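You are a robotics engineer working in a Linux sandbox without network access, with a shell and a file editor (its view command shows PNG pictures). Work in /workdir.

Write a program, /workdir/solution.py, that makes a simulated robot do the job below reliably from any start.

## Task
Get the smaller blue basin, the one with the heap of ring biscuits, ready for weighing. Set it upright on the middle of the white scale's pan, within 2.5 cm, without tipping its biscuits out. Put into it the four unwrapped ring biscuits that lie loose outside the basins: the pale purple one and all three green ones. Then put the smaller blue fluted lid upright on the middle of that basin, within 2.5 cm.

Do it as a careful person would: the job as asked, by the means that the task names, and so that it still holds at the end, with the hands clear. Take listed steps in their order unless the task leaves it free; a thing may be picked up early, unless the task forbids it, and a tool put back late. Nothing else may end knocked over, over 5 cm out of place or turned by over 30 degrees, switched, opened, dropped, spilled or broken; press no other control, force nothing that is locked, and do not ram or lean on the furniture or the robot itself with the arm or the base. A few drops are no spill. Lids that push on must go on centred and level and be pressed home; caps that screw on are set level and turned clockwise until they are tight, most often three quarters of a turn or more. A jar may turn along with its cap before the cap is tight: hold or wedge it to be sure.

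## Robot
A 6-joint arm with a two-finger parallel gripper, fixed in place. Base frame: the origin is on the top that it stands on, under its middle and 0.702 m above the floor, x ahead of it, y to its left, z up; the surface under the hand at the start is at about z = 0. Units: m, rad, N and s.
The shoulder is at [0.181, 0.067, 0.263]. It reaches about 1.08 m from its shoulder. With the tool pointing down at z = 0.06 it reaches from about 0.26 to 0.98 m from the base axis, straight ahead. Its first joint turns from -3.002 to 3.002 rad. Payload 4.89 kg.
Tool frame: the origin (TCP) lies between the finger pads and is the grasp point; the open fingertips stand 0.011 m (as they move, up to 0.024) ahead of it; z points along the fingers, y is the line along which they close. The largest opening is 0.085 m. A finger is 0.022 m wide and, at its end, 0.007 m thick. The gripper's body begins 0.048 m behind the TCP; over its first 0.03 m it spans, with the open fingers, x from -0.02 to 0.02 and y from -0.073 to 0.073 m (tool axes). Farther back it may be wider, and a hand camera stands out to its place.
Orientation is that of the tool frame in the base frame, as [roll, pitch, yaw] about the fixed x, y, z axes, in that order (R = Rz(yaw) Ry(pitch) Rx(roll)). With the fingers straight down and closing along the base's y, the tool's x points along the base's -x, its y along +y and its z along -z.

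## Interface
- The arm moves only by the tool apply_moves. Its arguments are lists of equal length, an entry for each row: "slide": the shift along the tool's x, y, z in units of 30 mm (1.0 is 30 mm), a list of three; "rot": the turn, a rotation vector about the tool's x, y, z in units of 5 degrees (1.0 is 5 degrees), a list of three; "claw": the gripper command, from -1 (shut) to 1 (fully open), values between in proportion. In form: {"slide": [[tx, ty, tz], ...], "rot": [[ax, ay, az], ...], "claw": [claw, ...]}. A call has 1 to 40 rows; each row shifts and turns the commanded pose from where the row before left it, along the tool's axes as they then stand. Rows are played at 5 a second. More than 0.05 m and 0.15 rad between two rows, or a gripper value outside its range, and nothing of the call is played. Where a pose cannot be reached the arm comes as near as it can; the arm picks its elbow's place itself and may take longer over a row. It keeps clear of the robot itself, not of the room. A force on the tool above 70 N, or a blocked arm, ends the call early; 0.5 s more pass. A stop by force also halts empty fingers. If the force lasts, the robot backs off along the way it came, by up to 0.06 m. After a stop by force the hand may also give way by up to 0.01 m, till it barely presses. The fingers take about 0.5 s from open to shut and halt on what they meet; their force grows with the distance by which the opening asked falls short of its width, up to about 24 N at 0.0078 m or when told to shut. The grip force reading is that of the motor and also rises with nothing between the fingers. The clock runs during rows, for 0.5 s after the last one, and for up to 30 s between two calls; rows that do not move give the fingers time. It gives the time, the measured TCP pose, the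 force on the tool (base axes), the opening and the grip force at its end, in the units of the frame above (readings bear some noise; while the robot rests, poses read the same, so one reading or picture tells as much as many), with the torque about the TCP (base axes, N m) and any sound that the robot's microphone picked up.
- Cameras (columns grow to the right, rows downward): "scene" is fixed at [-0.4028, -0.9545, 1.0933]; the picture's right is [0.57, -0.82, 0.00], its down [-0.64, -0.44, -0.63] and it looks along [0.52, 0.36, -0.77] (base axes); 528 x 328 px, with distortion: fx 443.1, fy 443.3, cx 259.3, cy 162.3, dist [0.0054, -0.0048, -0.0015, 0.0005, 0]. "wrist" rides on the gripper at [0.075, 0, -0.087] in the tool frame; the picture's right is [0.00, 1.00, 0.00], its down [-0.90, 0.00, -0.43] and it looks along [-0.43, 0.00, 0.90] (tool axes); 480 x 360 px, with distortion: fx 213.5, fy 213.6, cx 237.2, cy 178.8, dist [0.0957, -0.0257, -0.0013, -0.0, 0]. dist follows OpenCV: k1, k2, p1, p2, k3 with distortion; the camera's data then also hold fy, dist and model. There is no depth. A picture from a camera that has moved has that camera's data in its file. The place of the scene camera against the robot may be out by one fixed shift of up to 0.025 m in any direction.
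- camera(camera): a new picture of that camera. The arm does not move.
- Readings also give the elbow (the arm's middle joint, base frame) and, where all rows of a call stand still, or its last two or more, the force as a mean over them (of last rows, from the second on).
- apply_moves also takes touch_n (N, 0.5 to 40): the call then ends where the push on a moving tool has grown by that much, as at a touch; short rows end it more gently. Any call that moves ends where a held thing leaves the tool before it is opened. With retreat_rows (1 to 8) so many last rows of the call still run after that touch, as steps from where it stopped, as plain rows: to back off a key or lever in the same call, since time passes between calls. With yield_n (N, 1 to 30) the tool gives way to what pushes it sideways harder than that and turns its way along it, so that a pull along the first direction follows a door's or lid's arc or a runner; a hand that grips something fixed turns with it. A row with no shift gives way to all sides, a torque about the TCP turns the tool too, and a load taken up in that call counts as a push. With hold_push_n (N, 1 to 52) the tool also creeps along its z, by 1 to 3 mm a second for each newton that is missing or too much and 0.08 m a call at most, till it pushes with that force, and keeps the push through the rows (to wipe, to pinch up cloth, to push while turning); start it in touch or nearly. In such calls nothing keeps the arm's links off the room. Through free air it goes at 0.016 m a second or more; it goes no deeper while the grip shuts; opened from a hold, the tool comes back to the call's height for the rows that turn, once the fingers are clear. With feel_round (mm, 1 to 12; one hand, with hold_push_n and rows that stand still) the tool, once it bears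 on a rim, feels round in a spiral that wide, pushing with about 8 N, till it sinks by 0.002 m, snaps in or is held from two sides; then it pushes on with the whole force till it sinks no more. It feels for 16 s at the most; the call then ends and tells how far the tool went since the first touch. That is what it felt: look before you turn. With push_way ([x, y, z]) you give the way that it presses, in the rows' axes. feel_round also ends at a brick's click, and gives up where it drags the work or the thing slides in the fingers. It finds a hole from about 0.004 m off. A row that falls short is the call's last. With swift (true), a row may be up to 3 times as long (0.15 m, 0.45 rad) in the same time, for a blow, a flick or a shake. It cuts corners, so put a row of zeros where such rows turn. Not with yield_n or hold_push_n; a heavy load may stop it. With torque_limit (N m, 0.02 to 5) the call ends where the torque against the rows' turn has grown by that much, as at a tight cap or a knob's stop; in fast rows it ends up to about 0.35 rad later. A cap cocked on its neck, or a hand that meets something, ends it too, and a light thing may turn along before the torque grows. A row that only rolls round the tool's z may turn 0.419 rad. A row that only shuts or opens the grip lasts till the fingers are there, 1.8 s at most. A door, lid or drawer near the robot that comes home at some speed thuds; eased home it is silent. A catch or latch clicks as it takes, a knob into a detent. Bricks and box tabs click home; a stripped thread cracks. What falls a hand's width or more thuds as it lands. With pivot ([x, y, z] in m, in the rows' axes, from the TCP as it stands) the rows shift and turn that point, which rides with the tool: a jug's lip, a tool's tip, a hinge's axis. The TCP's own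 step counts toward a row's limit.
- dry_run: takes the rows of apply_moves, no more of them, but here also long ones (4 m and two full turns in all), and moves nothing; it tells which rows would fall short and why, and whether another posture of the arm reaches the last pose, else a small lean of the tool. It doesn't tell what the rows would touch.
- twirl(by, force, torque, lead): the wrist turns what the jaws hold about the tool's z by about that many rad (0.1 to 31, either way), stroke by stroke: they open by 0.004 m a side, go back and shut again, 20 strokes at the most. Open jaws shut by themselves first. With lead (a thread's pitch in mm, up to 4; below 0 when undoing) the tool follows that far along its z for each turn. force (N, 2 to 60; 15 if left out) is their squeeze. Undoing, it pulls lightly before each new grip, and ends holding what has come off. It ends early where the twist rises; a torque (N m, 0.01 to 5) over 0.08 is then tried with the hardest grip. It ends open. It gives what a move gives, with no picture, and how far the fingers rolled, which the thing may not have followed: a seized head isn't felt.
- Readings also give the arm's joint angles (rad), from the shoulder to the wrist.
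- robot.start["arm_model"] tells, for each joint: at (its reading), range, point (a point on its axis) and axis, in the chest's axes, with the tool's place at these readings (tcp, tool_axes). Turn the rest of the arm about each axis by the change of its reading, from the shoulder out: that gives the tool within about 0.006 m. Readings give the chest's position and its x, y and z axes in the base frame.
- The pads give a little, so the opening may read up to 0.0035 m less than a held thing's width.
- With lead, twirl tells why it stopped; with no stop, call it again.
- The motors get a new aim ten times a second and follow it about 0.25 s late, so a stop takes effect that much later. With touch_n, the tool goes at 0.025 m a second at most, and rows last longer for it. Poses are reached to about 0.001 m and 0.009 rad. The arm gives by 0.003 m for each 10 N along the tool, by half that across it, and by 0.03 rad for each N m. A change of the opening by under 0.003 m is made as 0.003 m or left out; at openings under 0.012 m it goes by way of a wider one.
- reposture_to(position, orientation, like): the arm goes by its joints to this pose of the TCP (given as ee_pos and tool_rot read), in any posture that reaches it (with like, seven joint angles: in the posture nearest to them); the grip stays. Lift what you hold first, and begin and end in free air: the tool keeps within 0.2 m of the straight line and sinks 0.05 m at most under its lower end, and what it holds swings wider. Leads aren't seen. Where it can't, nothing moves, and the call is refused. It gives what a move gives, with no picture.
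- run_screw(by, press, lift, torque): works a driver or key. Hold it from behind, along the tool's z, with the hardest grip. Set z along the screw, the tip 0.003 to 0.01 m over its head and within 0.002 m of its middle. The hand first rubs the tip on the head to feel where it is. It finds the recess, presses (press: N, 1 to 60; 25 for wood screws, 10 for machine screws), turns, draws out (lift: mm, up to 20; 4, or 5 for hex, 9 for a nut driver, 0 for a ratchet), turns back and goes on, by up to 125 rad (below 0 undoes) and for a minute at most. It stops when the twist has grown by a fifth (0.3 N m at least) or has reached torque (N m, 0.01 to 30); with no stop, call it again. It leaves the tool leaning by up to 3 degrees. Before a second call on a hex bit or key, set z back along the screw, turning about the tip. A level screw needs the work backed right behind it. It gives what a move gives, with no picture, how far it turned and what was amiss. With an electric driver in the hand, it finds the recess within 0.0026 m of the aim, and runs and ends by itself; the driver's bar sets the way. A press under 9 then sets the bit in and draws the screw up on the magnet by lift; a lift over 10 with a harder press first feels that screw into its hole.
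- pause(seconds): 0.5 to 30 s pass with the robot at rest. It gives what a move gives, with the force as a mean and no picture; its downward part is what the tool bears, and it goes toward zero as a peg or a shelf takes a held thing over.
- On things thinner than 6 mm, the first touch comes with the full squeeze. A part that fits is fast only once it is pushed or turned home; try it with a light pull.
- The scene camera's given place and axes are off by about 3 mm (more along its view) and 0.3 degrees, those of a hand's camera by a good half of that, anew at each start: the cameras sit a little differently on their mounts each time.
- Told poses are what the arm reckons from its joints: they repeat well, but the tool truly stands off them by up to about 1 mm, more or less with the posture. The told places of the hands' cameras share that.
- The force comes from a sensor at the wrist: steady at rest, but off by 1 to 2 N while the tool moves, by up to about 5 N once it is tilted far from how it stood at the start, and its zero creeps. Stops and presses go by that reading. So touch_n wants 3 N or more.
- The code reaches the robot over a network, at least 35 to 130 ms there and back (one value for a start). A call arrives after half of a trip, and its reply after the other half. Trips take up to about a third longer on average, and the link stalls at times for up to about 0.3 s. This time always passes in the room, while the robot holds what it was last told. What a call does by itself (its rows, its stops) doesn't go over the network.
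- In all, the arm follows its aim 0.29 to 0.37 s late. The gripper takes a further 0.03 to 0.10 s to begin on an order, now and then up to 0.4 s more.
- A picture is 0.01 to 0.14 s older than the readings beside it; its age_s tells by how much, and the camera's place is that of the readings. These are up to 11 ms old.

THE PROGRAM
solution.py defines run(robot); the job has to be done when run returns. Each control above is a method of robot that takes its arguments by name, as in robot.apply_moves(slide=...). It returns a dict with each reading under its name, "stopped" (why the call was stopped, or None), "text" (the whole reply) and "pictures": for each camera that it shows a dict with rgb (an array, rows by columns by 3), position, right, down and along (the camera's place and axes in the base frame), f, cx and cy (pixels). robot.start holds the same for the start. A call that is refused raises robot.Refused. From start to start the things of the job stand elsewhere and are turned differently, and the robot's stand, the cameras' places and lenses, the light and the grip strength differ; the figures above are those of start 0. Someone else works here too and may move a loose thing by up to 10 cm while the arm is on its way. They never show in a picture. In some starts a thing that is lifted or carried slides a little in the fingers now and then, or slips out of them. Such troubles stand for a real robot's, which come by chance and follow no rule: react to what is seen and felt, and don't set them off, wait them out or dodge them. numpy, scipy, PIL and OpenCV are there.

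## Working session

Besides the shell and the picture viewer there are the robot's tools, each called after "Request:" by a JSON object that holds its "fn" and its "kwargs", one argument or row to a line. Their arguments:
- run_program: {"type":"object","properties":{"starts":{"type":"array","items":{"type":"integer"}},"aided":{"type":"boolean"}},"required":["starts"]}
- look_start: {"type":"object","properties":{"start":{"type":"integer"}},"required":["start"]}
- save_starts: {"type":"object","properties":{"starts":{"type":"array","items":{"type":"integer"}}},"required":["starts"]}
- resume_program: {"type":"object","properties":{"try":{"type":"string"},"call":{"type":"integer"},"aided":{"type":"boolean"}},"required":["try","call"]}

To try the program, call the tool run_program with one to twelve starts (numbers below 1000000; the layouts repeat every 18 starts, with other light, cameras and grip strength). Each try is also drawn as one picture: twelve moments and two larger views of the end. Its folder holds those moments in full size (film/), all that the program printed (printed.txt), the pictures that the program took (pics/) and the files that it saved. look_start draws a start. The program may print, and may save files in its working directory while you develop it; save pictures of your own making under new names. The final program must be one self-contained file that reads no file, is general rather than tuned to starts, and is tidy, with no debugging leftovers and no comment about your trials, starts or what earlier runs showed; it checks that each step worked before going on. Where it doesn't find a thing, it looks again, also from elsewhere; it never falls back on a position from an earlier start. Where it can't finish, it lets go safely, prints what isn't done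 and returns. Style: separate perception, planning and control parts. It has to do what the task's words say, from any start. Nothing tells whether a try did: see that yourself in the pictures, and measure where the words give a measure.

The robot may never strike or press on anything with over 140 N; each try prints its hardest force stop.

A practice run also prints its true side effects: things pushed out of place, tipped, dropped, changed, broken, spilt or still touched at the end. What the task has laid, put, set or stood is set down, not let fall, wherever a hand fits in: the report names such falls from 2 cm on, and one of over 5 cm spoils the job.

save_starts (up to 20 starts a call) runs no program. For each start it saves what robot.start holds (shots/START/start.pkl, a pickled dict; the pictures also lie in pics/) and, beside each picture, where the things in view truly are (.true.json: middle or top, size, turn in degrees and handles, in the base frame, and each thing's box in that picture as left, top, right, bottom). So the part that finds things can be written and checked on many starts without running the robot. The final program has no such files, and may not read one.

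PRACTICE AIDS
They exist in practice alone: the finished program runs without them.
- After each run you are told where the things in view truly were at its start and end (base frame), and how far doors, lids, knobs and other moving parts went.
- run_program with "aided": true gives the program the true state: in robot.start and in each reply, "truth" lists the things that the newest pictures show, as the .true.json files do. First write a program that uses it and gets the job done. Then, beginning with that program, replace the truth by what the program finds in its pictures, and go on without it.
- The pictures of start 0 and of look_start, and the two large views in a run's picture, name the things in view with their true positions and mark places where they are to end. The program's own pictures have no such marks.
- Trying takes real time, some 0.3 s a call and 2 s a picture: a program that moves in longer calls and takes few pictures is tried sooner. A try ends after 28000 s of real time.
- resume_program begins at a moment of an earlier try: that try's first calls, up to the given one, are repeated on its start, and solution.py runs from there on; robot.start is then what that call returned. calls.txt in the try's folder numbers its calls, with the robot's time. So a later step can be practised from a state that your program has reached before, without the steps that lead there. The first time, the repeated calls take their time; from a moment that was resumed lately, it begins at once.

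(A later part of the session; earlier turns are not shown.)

```bash
cd /workdir && cat src/b2_finders.py
```

```text
def ramp(values, low, high):
    """Zero up to low, one from high on, and in proportion between them."""
    return np.clip((values - low) / (high - low), 0, 1)


def blur(image, sigma):
    return cv2.GaussianBlur(image.astype(np.float32), (0, 0), sigma)


def plastic_blue(rgb):
    """How much colours are like the basin's and lid's, gloss included; the sheet's blue is deeper."""
    red, green, blue = np.moveaxis(rgb + 1, -1, 0)
    matt = ramp(green / blue, 0.44, 0.52) * ramp(1 - red / blue, 0.2, 0.35) * ramp(blue, 35, 55)
    return np.maximum(matt * ramp(blue / green, 1.0, 1.1), ramp(green, 170, 200) * ramp(blue / red, 1.0, 1.1))


def plain_white(rgb):
    """How much colours are like the pan's, in the light or in the shade."""
    least, most = rgb.min(axis=-1), rgb.max(axis=-1) + 1
    return ramp(least / most, 0.62, 0.74) * ramp(least, 25, 45)


class TopView:
    """A picture redrawn as seen from straight over a plane, on a grid round the plane's origin."""

    def __init__(self, picture, plane, reach, cell):
        self.plane, self.cell, self.middle = plane, cell, int(reach / cell)
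        steps = np.arange(-self.middle, self.middle + 1) * cell
        self.points = plane.place(np.stack(np.broadcast_arrays(steps[:, None], steps, 0.0), axis=-1))
        fineness = cell * picture.focal[0] / norm(plane.origin - picture.camera.origin)
        self.rgb = picture.sample(blur(picture.rgb, max(0.3, 0.4 * fineness)), picture.project(self.points))
        self.seen = ndimage.binary_erosion(picture.shows(self.points)).astype(np.float32)

    def gather(self, image, offsets, weights=1.0):
        """For each cell, the weighted mean of an image at offsets in the plane from that cell."""
        cells = np.round(offsets[:, :2] / self.cell).astype(int)
        half = np.abs(cells).max()
        kernel = np.zeros((2 * half + 1, 2 * half + 1), np.float32)
        np.add.at(kernel, tuple((cells + half).T), weights / len(cells))
        return cv2.filter2D(image.astype(np.float32), -1, kernel, borderType=cv2.BORDER_CONSTANT)


def edge_directions(rgb, sigma):
    """The cosine and sine of twice the direction across edges, fading to zero where there is none."""
    levels = np.log(blur(rgb, sigma) + 15)
    first, second = np.gradient(levels, axis=(0, 1))
    a, b, c = (blur(product.sum(axis=-1), sigma) for product in (first * first, second * second, first * second))
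    return np.stack([a - b, 2 * c], axis=-1) / (a + b + 0.012 ** 2)[..., None]


class Finder:
    """Finds a thing by its outline and colour: roughly in a top view, then by fitting its edges."""
    GOOD_MATCH = 0.6
    SURE_MATCH = 0.8

    def __init__(self, shape, colour, face, profile, period, levels, play=1.0):
        self.shape = shape
        self.colour = colour
        self.face = face            # points at the outline's height where that colour shows
        self.period = period        # the turn after which the thing looks the same
        self.levels = levels        # heights that its origin is likely to have
        self.leeway = np.array([0.02, 0.02, 0.002 * play, 0.01 * play, 0.01 * play, 0.2])   # of shift and turn
        self.contours = np.array([at_height(shape.outline * part, z) for part, z in [(1, shape.edge_z), *profile]])
        along = np.roll(shape.outline, -1, axis=0) - np.roll(shape.outline, 1, axis=0)
        self.facing = np.arctan2(-along[:, 0], along[:, 1])

    def confirm(self, pictures, guess, reach=0.02, least_seen=0.15):
        """The thing's frame within some reach of a guess, or None; a part of it in view will do."""
        guess = guess.levelled()
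        roughs = self._rough_frames(pictures[0], guess, reach, 0.002, np.radians(np.arange(-16, 17, 2)))
        frames = [self._fit(pictures, rough) for rough in [guess, *roughs]]
        scores = [self._match(pictures, frame, least_seen) - 3 * norm(frame.origin - guess.origin) for frame in frames]
        best = frames[np.argmax(scores)]
        return best if self._match(pictures, best, least_seen) > self.GOOD_MATCH else None

    def search(self, pictures, guess=None):
        """The frame of the thing if it is well in view, near a guess or, on a surer match, far from it; or None."""
        frame = guess and self.confirm(pictures, guess, 0.04, 0.6)
        best = self._match(pictures, frame, 0.6) if frame else self.GOOD_MATCH
        for level in self.levels:
            if best > self.SURE_MATCH:
                break
            plane = Frame.level(pictures[0].view_middle() + level * UP, 0.0)
            for rough in self._rough_frames(pictures[0], plane, 0.7, 0.005, np.arange(0, self.period, np.radians(5))):
                fitted = self._fit(pictures, rough)
                match = self._match(pictures, fitted, 0.6)
                if match > best and (match > self.SURE_MATCH or guess is None or is_near(fitted, guess, 0.15)):
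                    best, frame = match, fitted
        return frame

    def _rough_frames(self, picture, plane, reach, cell, yaws):
        """The best few frames in a plane, within some reach of its origin and turned by one of the yaws."""
        size = norm(self.shape.outline).max()
        view = TopView(picture, plane.backed_off(-self.shape.edge_z), reach + size, cell)
        directions = edge_directions(view.rgb, 0.7) * view.seen[..., None]
        colour = self.colour(view.rgb) * view.seen
        scores = []
        for yaw in yaws:
            turned = Frame.level(np.zeros(3), yaw)
            edge, face = self.shape.edge(turned), turned.place(at_height(self.face, 0.0))
            twice = 2 * (yaw + self.facing)
            agreement = (view.gather(directions[..., 0], edge, np.cos(twice))
                         + view.gather(directions[..., 1], edge, np.sin(twice)))
            share = view.gather(colour, face) / (view.gather(view.seen, face) + 0.01)
            scores.append(agreement / (view.gather(view.seen, edge) + 0.2) * share ** 3)
        scores = np.array(scores) * (norm(view.points - view.plane.origin) < reach)
        peaks = np.argwhere((scores == ndimage.maximum_filter(scores, 5)) & (scores > max(0.2, 0.7 * scores.max())))
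        peaks = sorted(peaks, key=lambda peak: -scores[tuple(peak)])[:3]
        return [plane @ Frame.level([(i - view.middle) * cell, (j - view.middle) * cell, 0], yaws[k])
                for k, i, j in peaks]

    def _silhouette(self, picture, frame):
        """The thing's own points that bound it in a picture and are in view, their pixels, and the way out."""
        pixels = picture.project(frame.place(self.contours))
        along = np.roll(pixels[0], -1, axis=0) - np.roll(pixels[0], 1, axis=0)
        outward = along[:, ::-1] * (-1, 1) / (norm(along)[:, None] + 1e-9)
        outermost = np.sum(pixels * outward, axis=-1).argmax(axis=0), np.arange(len(outward))
        in_view = picture.shows(frame.place(self.contours[outermost]))
        return self.contours[outermost][in_view], pixels[outermost][in_view], outward[in_view]

    def _fit(self, pictures, rough):
        """Move a frame till its outline lies on the pictures' edges, and no more than that needs."""
        def moved(change):
            return rough @ Frame(change[:3], turn(change[3:]))

        def misfit(change, targets):
            gaps = [np.sum((picture.project(moved(change).place(points)) - pixels) * outward, axis=1)
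                    for picture, points, pixels, outward in targets]
            return np.concatenate(gaps + [change / self.leeway / 3] * 9)

        change = np.zeros(6)
        for span in (0.007, 0.004, 0.002):
            targets = [(picture, *self._edges_near(picture, moved(change), span)) for picture in pictures]
            change = least_squares(misfit, change, args=(targets,), loss="soft_l1", f_scale=0.5, max_nfev=12,
                                   x_scale=(1, 1, 1, 10, 10, 10)).x
        frame = moved(change)
        return frame.levelled() if frame.tilt < np.radians(3) else frame

    def _edges_near(self, picture, frame, span):
        """The silhouette, with each pixel moved onto the likeliest edge within a span of it."""
        points, pixels, outward = self._silhouette(picture, frame)
        reach = max(2.0, span * picture.focal[0] / norm(frame.origin - picture.camera.origin))
        offsets = np.arange(-reach - 3, reach + 1.1, 0.25)
        profiles = picture.sample(blur(picture.rgb, 0.7), pixels[:, None] + offsets[:, None] * outward[:, None])
        steps = profiles[:, 12:-4] - profiles[:, 8:-8]
        strength = np.sqrt(norm(steps)) * (0.2 + self.colour(profiles[:, :-16]))
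        best = offsets[10:-6][(strength * np.exp(-0.5 * (offsets[10:-6] / reach) ** 2)).argmax(axis=1)]
        return points, pixels + best[:, None] * outward, outward

    def _match(self, pictures, frame, least_seen):
        """From zero to one, how well the pictures show the thing at a frame."""
        agreements, colours = [], []
        for picture in pictures:
            _, pixels, outward = self._silhouette(picture, frame)
            directions = picture.sample(edge_directions(picture.rgb, 0.8), pixels[:, None])[:, 0]
            twice = 2 * np.arctan2(outward[:, 0], outward[:, 1])
            agreements += list(np.sum(directions * heading(twice)[:, :2], axis=1))
            face = frame.place(at_height(self.face, self.shape.edge_z))
            colours += list(self.colour(picture.read(picture.rgb, face[picture.shows(face)]).astype(float)))
        if len(agreements) < least_seen * len(pictures) * len(self.facing) or not colours:
            return 0.0
        return np.mean(agreements) * np.mean(colours) ** 3


FINDERS = {
    BASIN: Finder(BASIN, plastic_blue, BASIN_OUTLINE * 0.92, [], np.pi, (0.0, PAN_Z, 0.02)),
    LID: Finder(LID, plastic_blue, np.vstack([LID.outline[::3] * part for part in (0.85, 0.6, 0.35)]),
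                [(0.88, 0.015), (0.7, 0.025)], np.pi, (0.006, PAN_Z + BASIN_LEDGE_Z, 0.03, 0.055, 0.08)),
    SCALE: Finder(SCALE, plain_white, box_outline(0.048, 0.055, 0.02) + (0.0, 0.008),
                  [(0.97, -0.010), (0.94, -0.030)], 2 * np.pi, (PAN_Z,), play=0.02)}


@dataclass(eq=False)
class Ring:
    """A ring biscuit as seen; a doubt under one says that it is unwrapped."""
    frame: Frame
    colour: str
    doubt: float

    @property
    def bare(self):
        return self.doubt < 1

    def distance(self, place):
        return norm((self.frame.origin - place)[:2])


def paleness(rgb):
    return np.log(rgb.min(axis=-1) + 20.0)


def pale_spots(picture, height):
    """The places at a height where something of a ring's size is paler than most of what is round it."""
    plane = Frame.level(picture.view_middle() + height * UP, 0.0)
    view = TopView(picture, plane, min(0.8, 2.2 * picture.camera.origin[2]), 0.002)
    pale = paleness(view.rgb)
    steps = [(view.gather(pale, np.vstack([sector * 0.010, sector * 0.013])) - view.gather(pale, sector * 0.024))
             * (view.gather(view.seen, sector * 0.024) > 0.99)
             for sector in heading(np.arange(24) * np.pi / 12).reshape(8, 3, 3)]
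    score = np.sort(steps, axis=0)[2] * view.seen
    return view.points[(score == ndimage.maximum_filter(score, 11)) & (score > 0.3)]


class Spokes:
    """A picture read along level spokes from the middle of a pale spot, to tell what lies there."""
    ANGLES = np.arange(32) * np.pi / 16
    RADII = np.arange(0, 0.0451, 0.0005)

    def __init__(self, picture, spot):
        self.middle = spot
        image = blur(picture.rgb, 0.3)
        for _ in range(3):
            points = self.middle + heading(self.ANGLES)[:, None] * self.RADII[:, None]
            self.rgb, self.seen = picture.sample(image, picture.project(points)), picture.shows(points)
            self.whole = self.seen[:, self._band(0.012, 0.027)].all(axis=1)
            shift_x, shift_y, self.radius = self._fit_outline()
            self.middle = self.middle + (shift_x, shift_y, 0)
        self.sight = (self.middle - picture.camera.origin) / (self.middle - picture.camera.origin)[2]
        self.pale = paleness(self.rgb)
        self.body = self.pale[:, self._band(0.008, 0.013)].mean(axis=1)
        self.hole = np.median(self.body) - self.pale[:, self._band(0, 0.005)].min()
        self.tint = np.log(np.median(self.rgb[:, self._band(0.008, 0.014)], axis=(0, 1)) + 1)

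    def _band(self, inner, outer):
        return (self.RADII >= inner) & (self.RADII <= outer)

    def _fit_outline(self):
        """The shift of the middle and the radius of the slight oval at which the paleness ends."""
        fall = -ndimage.gaussian_filter1d(self.rgb.min(axis=-1), 2, axis=1, order=1)
        edges = self.RADII[(fall * np.exp(-0.5 * ((self.RADII - RING_RADIUS) / 0.007) ** 2)).argmax(axis=1)]
        waves = np.column_stack([heading(self.ANGLES)[:, :2], np.ones(32), heading(2 * self.ANGLES)[:, :2]])
        stiffness, fit = np.diag([0.01, 0.01, 0.01, 4, 4]), np.array([0, 0, RING_RADIUS, 0, 0])
        for _ in range(6):
            weighted = waves.T * self.whole / np.hypot(1, (waves @ fit - edges) / 0.0007)
            fit = np.linalg.solve(weighted @ waves + stiffness, weighted @ edges)
        return fit[:3]

    @property
    def is_ring(self):
        """Whether this is an evenly pale thing of a ring's size with a hole."""
        return (self.whole.mean() > 0.6 and abs(self.radius - RING_RADIUS) < 0.004 and self.hole > 0.25
                and np.ptp(np.percentile(self.body[self.whole], [10, 90])) < 0.6 and np.ptp(self.tint) < 0.4)

    @property
    def colour(self):
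        red, green, blue = self.tint
        return "green" if green - (red + blue) / 2 > 0.04 else "purple"

    @property
    def doubt(self):
        """Film glints round a ring, lays a haze on the table there and lightens the hole."""
        skirt = self.pale[self.whole][:, self._band(0.022, 0.027)]
        table = np.percentile(self.pale[self.seen & self._band(0.026, 0.045)], 15)
        glints = np.percentile(skirt.max(axis=1), 60) - np.median(self.body)
        haze = np.median(skirt.mean(axis=1)) - table
        return 2.6 + 2.0 * glints + 1.3 * haze - 0.4 * self.hole


def find_rings(pictures, level=TABLE_Z):
    """The rings in one picture, taken to lie at a level, or in a pair, which tells their own."""
    rings = []
    for spot in pale_spots(pictures[0], level + RING.edge_z):
        first = Spokes(pictures[0], spot)
        if not first.is_ring:
            continue
        middle = first.middle
        if len(pictures) > 1 and (second := Spokes(pictures[1], middle)).is_ring:
            parting = first.sight - second.sight
            rise = (second.middle - first.middle) @ parting / (parting @ parting)
            middle = middle + first.sight * rise
        rings.append(Ring(Frame.level(middle - RING.edge_z * UP, 0.0), first.colour, first.doubt))
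    return rings


class Heap:
    """The relief of the biscuits in the basin, in the basin's frame."""

    def __init__(self):
        self.relief = Relief()

    @classmethod
    def seen(cls, basin, picture, points, noise):
        heap, local = cls(), basin.local(points)
        red, _, blue = picture.read(picture.rgb, points).T
        biscuit = (outside_box(local, BASIN_MOUTH) < 0) & (local[:, 2] < BASIN_RIM_Z + 0.02) & (red > 0.62 * blue)
        heap.relief.absorb(local[biscuit], noise[biscuit])
        return heap
```

```bash
cd /workdir && cat src/b3_table.py src/c_plan.py
```

```text
class Table:
    """What is known of the table: its relief, the frames of the job's things and the rings."""

    def __init__(self):
        self.relief = Relief()
        self.heap = Heap()
        self.places = {}
        self.checked = set()        # the things seen from near by, and not touched since
        self.rings = []
        self.passed_over = []       # where rings lie that a close look showed to be wrapped
        self.laid_in = Counter()    # the rings set down in the basin, by colour
        self.fallen_near = Counter()    # and those that fell so near it that they may be in it
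        self.bumps = []             # points on what the arm may have met unseen

    def rest_of(self, picture, border):
        """A picture but for the known things."""
        return picture.without([frame.place(shape.shell) for shape, frame in self.places.items()], border)

    def absorb(self, picture, points, noise):
        """Add stereo points to the relief, but none of the known things, whose gloss misleads."""
        clear = self.rest_of(picture, 6).shows(points)
        self.relief.absorb(points[clear], noise[clear])
        self._wipe_known_things()

    def note(self, shape, frame):
        self.places[shape] = frame
        self.checked.discard(shape)
        self._wipe_known_things()

    def note_rings(self, found, pictures):
        """Record the rings found; those that should have shown in the pictures and didn't grow doubtful."""
        kept = [old for old in self.rings if all(old.distance(new.frame.origin) > 0.035 for new in found)]
        for ring in kept:
            ring.doubt += 0.25 * all(picture.shows(ring.frame.origin) for picture in pictures)
        self.rings = kept + found
        self._wipe_known_things()

    def note_ring_let_go(self, colour, frame, fell):
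        beyond_mouth = self.beyond_mouth(frame.origin)
        if beyond_mouth > 0:
            self.rings.append(Ring(frame, colour, doubt=0.0))
        if fell:
            self.fallen_near[colour] += int(beyond_mouth < 0.1)
        else:
            self.laid_in[colour] += int(beyond_mouth < 0)

    def likely_rings(self, colours, most_doubt=2.0):
        """The recorded rings of these colours that may be unwrapped, the likeliest first."""
        rings = [ring for ring in self.rings if ring.colour in colours and ring.doubt < most_doubt
                 and all(ring.distance(place) > 0.03 for place in self.passed_over)]
        return sorted(rings, key=lambda ring: ring.doubt)

    def solids(self, *without):
        """Points on the recorded things, but for those given."""
        shells = [frame.place(shape.shell) for shape, frame in self.places.items() if shape not in without]
        shells += [ring.frame.place(RING.shell) for ring in self.rings if ring.bare and ring not in without]
        if BASIN in self.places and self.heap not in without:
            shells.append(self.places[BASIN].place(self.heap.relief.surface_points()))
        return shells + self.bumps

    def ground_under(self, point):
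        """The height at which a thing that falls from a point is likely to come to rest."""
        scale = self.places.get(SCALE)
        return scale.origin[2] if is_near(scale, Frame.level(point, 0.0), SCALE.halves[0]) else TABLE_Z

    def beyond_mouth(self, point):
        """How far a point lies outside the basin's mouth; below zero within it."""
        return outside_box(self.places[BASIN].local(point), BASIN_MOUTH) if BASIN in self.places else np.inf

    def _wipe_known_things(self):
        for shape, frame in self.places.items():
            self.relief.wipe(shape.edge(frame), 0.01, below=np.inf)
        for ring in self.rings:
            if ring.bare:
                self.relief.wipe(RING.edge(ring.frame), 0.01, below=ring.frame.origin[2] + 0.05)


# ======================================================================================
# Planning
# ======================================================================================

class Kinematics:
    """The arm in the posture that it starts in: elbow up, wrist short of the tool.

    Tool poses are handled as rows of x, y, z, yaw and the two level parts of the lean.
    Their yaw is unwound so that a blend of two rows keeps off the last joint's stops.
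    """
    STRETCH_RESERVE = 0.009
    ROLL_RESERVE = 0.2

    def __init__(self, start):
        model = start["arm_model"]
        points = np.add(model["point"], start["chest position"])
        tcp = np.add(model["tcp"], start["chest position"])
        left, last_axis = np.array(model["axis"][1]), np.array(model["axis"][6])
        self.base = np.array([points[0, 0], points[0, 1], points[1, 2]])
        self.upper_arm = norm(np.cross(points[3] - points[1], left))
        self.forearm = norm(np.cross(points[4] - points[3], left))
        self.forearm_offset = (points[4] - self.base) @ left
        self.wrist_offset = (points[5] - self.base) @ left
        self.wrist_link = norm(np.cross(points[6] - points[5], last_axis))
        self.hand_length = (tcp - points[5]) @ last_axis
        self.roll_limit = model["range"][6][1] - self.ROLL_RESERVE

    def bearing(self, point):
        """The direction of a point from the first joint."""
        return np.arctan2(point[..., 1] - self.base[1], point[..., 0] - self.base[0])

    def swing(self, wrist):
        """The first joint's angle for a place of the wrist."""
        distance = np.maximum(norm((wrist - self.base)[..., :2]), self.wrist_offset)
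        return self.bearing(wrist) - np.arcsin(self.wrist_offset / distance)

    @staticmethod
    def least_swing(elbow_out, wrist_out):
        """How far the arm may swing toward the post on its stand, by how far out its bulky joints are."""
        return np.maximum(np.interp(elbow_out, (0.085, 0.12, 0.185, 0.29, 0.33), (-1.985, -1.88, -1.88, -2.04, -2.15)),
                          np.interp(wrist_out, (0.29, 0.4), (-1.835, -2.15)))

    def encode(self, frame):
        fingers = frame.axes[:, 2]
        lean = fingers[:2] / np.sinc(np.arccos(np.clip(-fingers[2], -1, 1)) / np.pi)
        upright = turn([-lean[1], lean[0], 0]) @ frame.axes
        neutral = self.swing(frame.origin - self.hand_length * fingers) + np.pi
        yaw = neutral + wrapped(np.arctan2(upright[1, 0], upright[0, 0]) - neutral)
        return np.array([*frame.origin, yaw, *lean])

    @staticmethod
    def axes(poses):
        lean = np.stack([poses[..., 5], -poses[..., 4], np.zeros_like(poses[..., 4])], axis=-1)
        return turn(lean) @ turn(poses[..., 3:4] * UP) @ np.diag([1.0, -1.0, -1.0])

    def solve(self, poses):
        """For each pose: whether it is in reach, the last joint's angle, and balls round the links."""
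        axes = self.axes(poses)
        fingers = axes[..., 2]
        wrist = poses[:, :3] - self.hand_length * fingers
        swing = self.swing(wrist)
        ahead, left = heading(swing), heading(swing + np.pi / 2)
        link = np.cross(fingers, left)
        link /= norm(link)[:, None]
        bend = wrist - self.wrist_link * link
        forearm_end = bend - (self.wrist_offset - self.forearm_offset) * left
        out, up = np.sum((bend - self.base) * ahead, axis=1), bend[:, 2] - self.base[2]
        span = np.hypot(out, up)
        cosine = (self.upper_arm ** 2 + span ** 2 - self.forearm ** 2) / (2 * self.upper_arm * span)
        rise = np.arctan2(up, out) + np.arccos(np.clip(cosine, -1, 1))
        elbow = (self.base + self.forearm_offset * left
                 + self.upper_arm * (np.cos(rise)[:, None] * ahead + np.sin(rise)[:, None] * UP))
        plain_roll = swing + np.pi - poses[:, 3]
        roll = np.arctan2(np.sum(link * axes[..., 1], axis=1), -np.sum(link * axes[..., 0], axis=1))
        roll = plain_roll + wrapped(roll - plain_roll)
        in_reach = ((span < self.upper_arm + self.forearm - self.STRETCH_RESERVE) & (out > 0.14) & (span > 0.17)
                    & (np.abs(roll) < self.roll_limit) & (swing > self.least_swing(self.upper_arm * np.cos(rise), out)))
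        centres = [wrist + 0.05 * fingers, wrist, wrist - 0.02 * fingers, (wrist + bend) / 2, bend,
                   bend - 0.02 * link, (bend + forearm_end) / 2, forearm_end - 0.02 * left]
        centres += [forearm_end + part * (elbow - forearm_end) for part in np.linspace(0, 0.75, 6)]
        return in_reach, roll, np.stack(centres, axis=1)


LINK_RADIUS = 0.048


def hand_balls(opening):
    """Balls (x, y, z, radius in the tool frame) that cover the gripper and its camera."""
    pad, tip = opening / 2, fingertip_reach(opening)
    finger = [(0.007, pad + 0.004, tip - 0.004, 0.0045), (0.006, pad + 0.005, tip - 0.018, 0.006),
              (0.005, pad + 0.010, tip - 0.034, 0.010), (0.006, pad + 0.020, tip - 0.051, 0.013),
              (0.005, 0.042 + pad / 3, tip - 0.070, 0.015), (0.003, 0.055, -0.068, 0.018)]
    balls = [(sx * x, sy * y, z, radius) for x, y, z, radius in finger for sx in (1, -1) for sy in (1, -1)]
    return np.array(balls + [(0, 0, -0.07, 0.025), (0, 0, -0.11, 0.045), (0, 0, -0.15, 0.048),
                             (0.078, 0, -0.097, 0.025), (0.05, 0, -0.125, 0.02), (-0.045, 0, -0.11, 0.03)])


@dataclass
class Load:
    """A thing in the hand: its frame there, and the tool's frame when it was taken."""
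    shape: Shape
    in_hand: Frame
    taken_at: Frame
    colour: str = "blue"

    def shell(self, tool):
        return (tool @ self.in_hand).place(self.shape.shell)

    def balls(self):
        points = self.in_hand.place(self.shape.shell[::3])
        return np.column_stack([points, np.full(len(points), 0.003)])


class Obstacles:
    """What stands on the table, for asking how near a ball comes to it."""

    def __init__(self, relief, extra=()):
        self.relief = relief
        self.tree = cKDTree(np.vstack([relief.surface_points(), [[0.0, 0.0, -1.0]], *extra]))

    def distance(self, points):
        near = self.tree.query(points, distance_upper_bound=0.15)[0].clip(max=0.15)
        top = self.relief.height_at(points)
        return np.where((top > 0) & (points[..., 2] < top), -near, near)


class Planner:
    """Chooses poses and paths of the hand that are in reach and clear of the room."""
    LINK_MARGIN = 0.015         # kept by the arm's links on top of the hand's margin
    RISES = np.concatenate([np.arange(0, 0.12, 0.01), np.arange(0.12, 0.42, 0.03)])

    def __init__(self, kinematics):
        self.kinematics = kinematics

    def clearance(self, poses, balls, obstacles):
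        """The room left round hand and arm at each pose; minus infinity where it is out of reach."""
        in_reach, _, links = self.kinematics.solve(poses)
        hand = poses[:, None, :3] + balls[:, :3] @ self.kinematics.axes(poses).transpose(0, 2, 1)
        room = np.minimum((obstacles.distance(hand) - balls[:, 3]).min(axis=1),
                          obstacles.distance(links).min(axis=1) - LINK_RADIUS - self.LINK_MARGIN)
        return np.where(in_reach, room, -np.inf)

    def rank(self, start, options, balls, obstacles, margin):
        """Sort options, each a cost and the frames that it passes, and drop the impossible ones.

        Too little room, much turning and the last joint's stops add to the cost.
        """
        poses = np.array([[self.kinematics.encode(frame) for frame in frames] for _, frames in options])
        room = self.clearance(poses.reshape(-1, 6), balls, obstacles).reshape(len(options), -1).min(axis=1)
        roll = np.abs(self.kinematics.solve(poses.reshape(-1, 6))[1]).reshape(len(options), -1).max(axis=1)
        here = self.kinematics.encode(start)
        turning = np.abs(np.diff(poses[..., 3], prepend=here[3])).sum(axis=1)
        costs = ([cost for cost, _ in options] + 5 * np.clip(1 - room / margin, 0, None) + 0.04 * roll ** 2
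                 + 0.15 * turning + 0.5 * norm(poses[:, 0, :3] - here[:3]))
        return [options[k][1] for k in np.argsort(costs) if room[k] > 0]

    def routes(self, start, goal, balls, obstacles, margin, carrying=False):
        """Paths of poses that rise just enough to clear what lies between two frames, the best first.

        A load stays low, and over bare table where a modest detour allows it.
        """
        first, last = self.kinematics.encode(start), self.kinematics.encode(goal)
        chord = last - first
        count = int(max(norm(chord[:3]) / 0.02, norm(chord[3:]) / 0.1, 1)) + 1
        parts = np.linspace(0, 1, count + 1)[:, None]
        sideways = np.array([-chord[1], chord[0], 0, 0, 0, 0])
        ends = self.clearance(np.array([first, last]), balls, obstacles).clip(0, margin) - 1e-6
        found = []
        for bow in (0, 0.12, -0.12, 0.24, -0.24, 0.36, -0.36):
            line = first + parts * chord + bow * 4 * parts * (1 - parts) * sideways
            if carrying:
                line[1:-1, 2] = min(first[2], last[2])
            along = np.concatenate([[0], np.cumsum(norm(np.diff(line[:, :2], axis=0)))])
            wanted = np.minimum(margin, np.minimum(ends[0] + along, ends[1] + along[-1] - along))
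            path = self._raised(line, along, wanted, balls, obstacles)
            if path is not None:
                cost = (along[-1] + 2 * np.mean(path[:, 2] - line[:, 2])
                        + 2 * carrying * obstacles.relief.crowding(line[:, :2]).mean())
                found.append((cost, np.vstack([first, path, last])))
        return [path for _, path in sorted(found, key=lambda route: route[0])]

    def _raised(self, line, along, wanted, balls, obstacles):
        """The line with each pose raised till it has the wanted room, evened out to gentle slopes."""
        need = np.full(len(line), np.nan)
        need[[0, -1]] = 0
        for rise in self.RISES:
            left = np.flatnonzero(np.isnan(need))
            if not len(left):
                break
            room = self.clearance(line[left] + rise * np.eye(6)[2], balls, obstacles)
            need[left[room >= wanted[left]]] = rise
        if np.isnan(need).any():
            return None
        heights = line[:, 2] + ndimage.maximum_filter1d(need, 3)
        path = line.copy()
        path[:, 2] = (heights - np.abs(along[:, None] - along)).max(axis=1)
        return path if self.kinematics.solve(path)[0][1:-1].all() else None

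    def view_options(self, target, height, baseline):
        """Pairs of tool frames, side by side, from which the hand camera looks down at a target."""
        above_axis = np.radians(13)
        options = []
        for yaw in self.kinematics.bearing(target) + np.pi + np.radians(np.arange(-120, 121, 30)):
            for slant in np.radians([0, 10, 20, 30, 40]):
                frame = hand_frame(np.zeros(3), yaw, CAMERA_SLANT - above_axis - slant)
                camera = target + height * (np.tan(slant) * heading(yaw) + UP)
                frame = frame.shifted(camera - frame.place(CAMERA_PLACE))
                sides = [frame.shifted(way * baseline / 2 * frame.axes[:, 1]) for way in (1, -1)]
                options += [(3 * slant ** 2, sides), (3 * slant ** 2, sides[::-1])]
        return options

    @staticmethod
    def ring_options(ring):
        """Ways to take a ring by its outside, from the hover frame down to the gripping frame.

        The hand leans only about the line along which it shuts, so the pads stay upright,
        and the lower corner of the fingertips ends just over the table.
        """
        options = []
        for pitch in np.radians([0, 8, -8, 16, -16, 24, -24, 32, -32, 38, -38]):
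            sine, cosine = abs(np.sin(pitch)), np.cos(pitch)
            across = min(0.012 * sine, 0.006)
            behind_tip = (RING.edge_z - 0.002 - (0.011 - across) * sine) / cosine
            contact = [np.sign(pitch) * -across, 0, fingertip_reach(2 * RING_RADIUS) - behind_tip]
            for yaw in np.radians(np.arange(0, 360, 15)):
                frame = hand_frame(np.zeros(3), yaw, pitch)
                grip = frame.shifted(ring.place(RING.edge_z * UP) - frame.place(contact))
                options.append((4 * pitch ** 2, [grip.backed_off(0.05), grip.backed_off(0.025),
                                                 grip.shifted(0.03 * UP), grip]))
        return options

    @staticmethod
    def basin_options(basin, pan):
        """Ways to pinch a long wall and set the basin along the scale.

        The outer fingertip props the wall from under the flange, so the basin cannot droop.
        Each way goes through the hover frame, the gripping frame and the frame at the scale.
        """
        options = []
        for way in (1, -1):
            pinch = hand_frame(BASIN_PINCH, way * np.pi / 2, roll=way * BASIN_PINCH_LEAN)
            for wall in (Frame.level(np.zeros(3), 0), HALF_TURN):
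                for berth in (pan, pan @ HALF_TURN):
                    grip = basin @ wall @ pinch
                    options.append((0, [grip.backed_off(0.06), grip, berth @ wall @ pinch]))
        return options

    @staticmethod
    def lid_options(lid, basin):
        """Ways to take the lid's knob and seat the lid, through the same three frames."""
        knob = (LID_DOME_Z + fingertip_reach(LID_KNOB_WIDTH)) * UP
        seat = basin.shifted(BASIN_LEDGE_Z * basin.axes[:, 2])
        options = []
        for quarter in range(4):
            pinch = hand_frame(knob, quarter * np.pi / 2)
            for berth in (seat, seat @ HALF_TURN):
                options.append((0.5 * (quarter % 2), [(lid @ pinch).backed_off(0.06), lid @ pinch, berth @ pinch]))
        return options

    @staticmethod
    def way_out(lid, basin):
        """The level shift that takes the lid out from under the basin's flange."""
        away = (lid.origin - basin.origin) * (1, 1, 0)
        for shift in np.arange(0, 0.1, 0.004)[:, None] * away / max(norm(away), 1e-6):
            if outside_box(basin.local(LID.edge(lid) + shift), BASIN.halves).min() > 0.01:
                return shift
        return np.zeros(3)

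    @staticmethod
    def resting_options(here, taken_at):
        """Ways to set a load down between here and where it was taken, the nearer the better."""
        options = []
        for part in np.linspace(0, 1, 11):
            bend = Rotation.from_matrix(taken_at.axes @ here.axes.T).as_rotvec()
            place = taken_at.origin + (1 - part) * (here.origin - taken_at.origin) * (1, 1, 0)
            rest = Frame(place + 0.012 * UP, turn(part * bend) @ here.axes)
            options.append((3 * part, [rest.shifted(0.04 * UP), rest]))
        return options

    @staticmethod
    def drop_options(basin, heap, ring_in_hand):
        """Ways to set a held ring down on the heap; the lower it comes to lie, the better."""
        pad = RING_RADIUS + 0.005
        tips = [(x, y, fingertip_reach(2 * RING_RADIUS)) for x in (-0.008, 0.008) for y in (-pad, pad)]
        options = []
        for way in (1, -1):
            for along in np.linspace(-0.05, 0.05, 11):
                lean = way * np.clip(6 * (abs(along) - 0.02), 0, None) * np.sign(along)
                hand = hand_frame(np.zeros(3), np.arccos(way), roll=lean)
                ring = hand @ ring_in_hand
                lowest = np.vstack([ring.place(RING.shell), hand.place(tips)])
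                middle = ring.place(RING.edge_z * UP)
                for across in np.linspace(-0.027, 0.027, 7):
                    shift = np.array([across - middle[0], along - middle[1], 0])
                    floor = np.maximum(heap.height_at(lowest + shift), BASIN_FLOOR_Z)
                    rest = hand.shifted(shift + UP * (np.max(floor - lowest[:, 2]) + 0.002))
                    over = rest.shifted(UP * (BASIN_RIM_Z + 0.02 - rest.origin[2] - lowest[:, 2].min()))
                    options.append((150 * (rest.origin[2] + middle[2]) + 2 * lean ** 2, [basin @ over, basin @ rest]))
        return options
```

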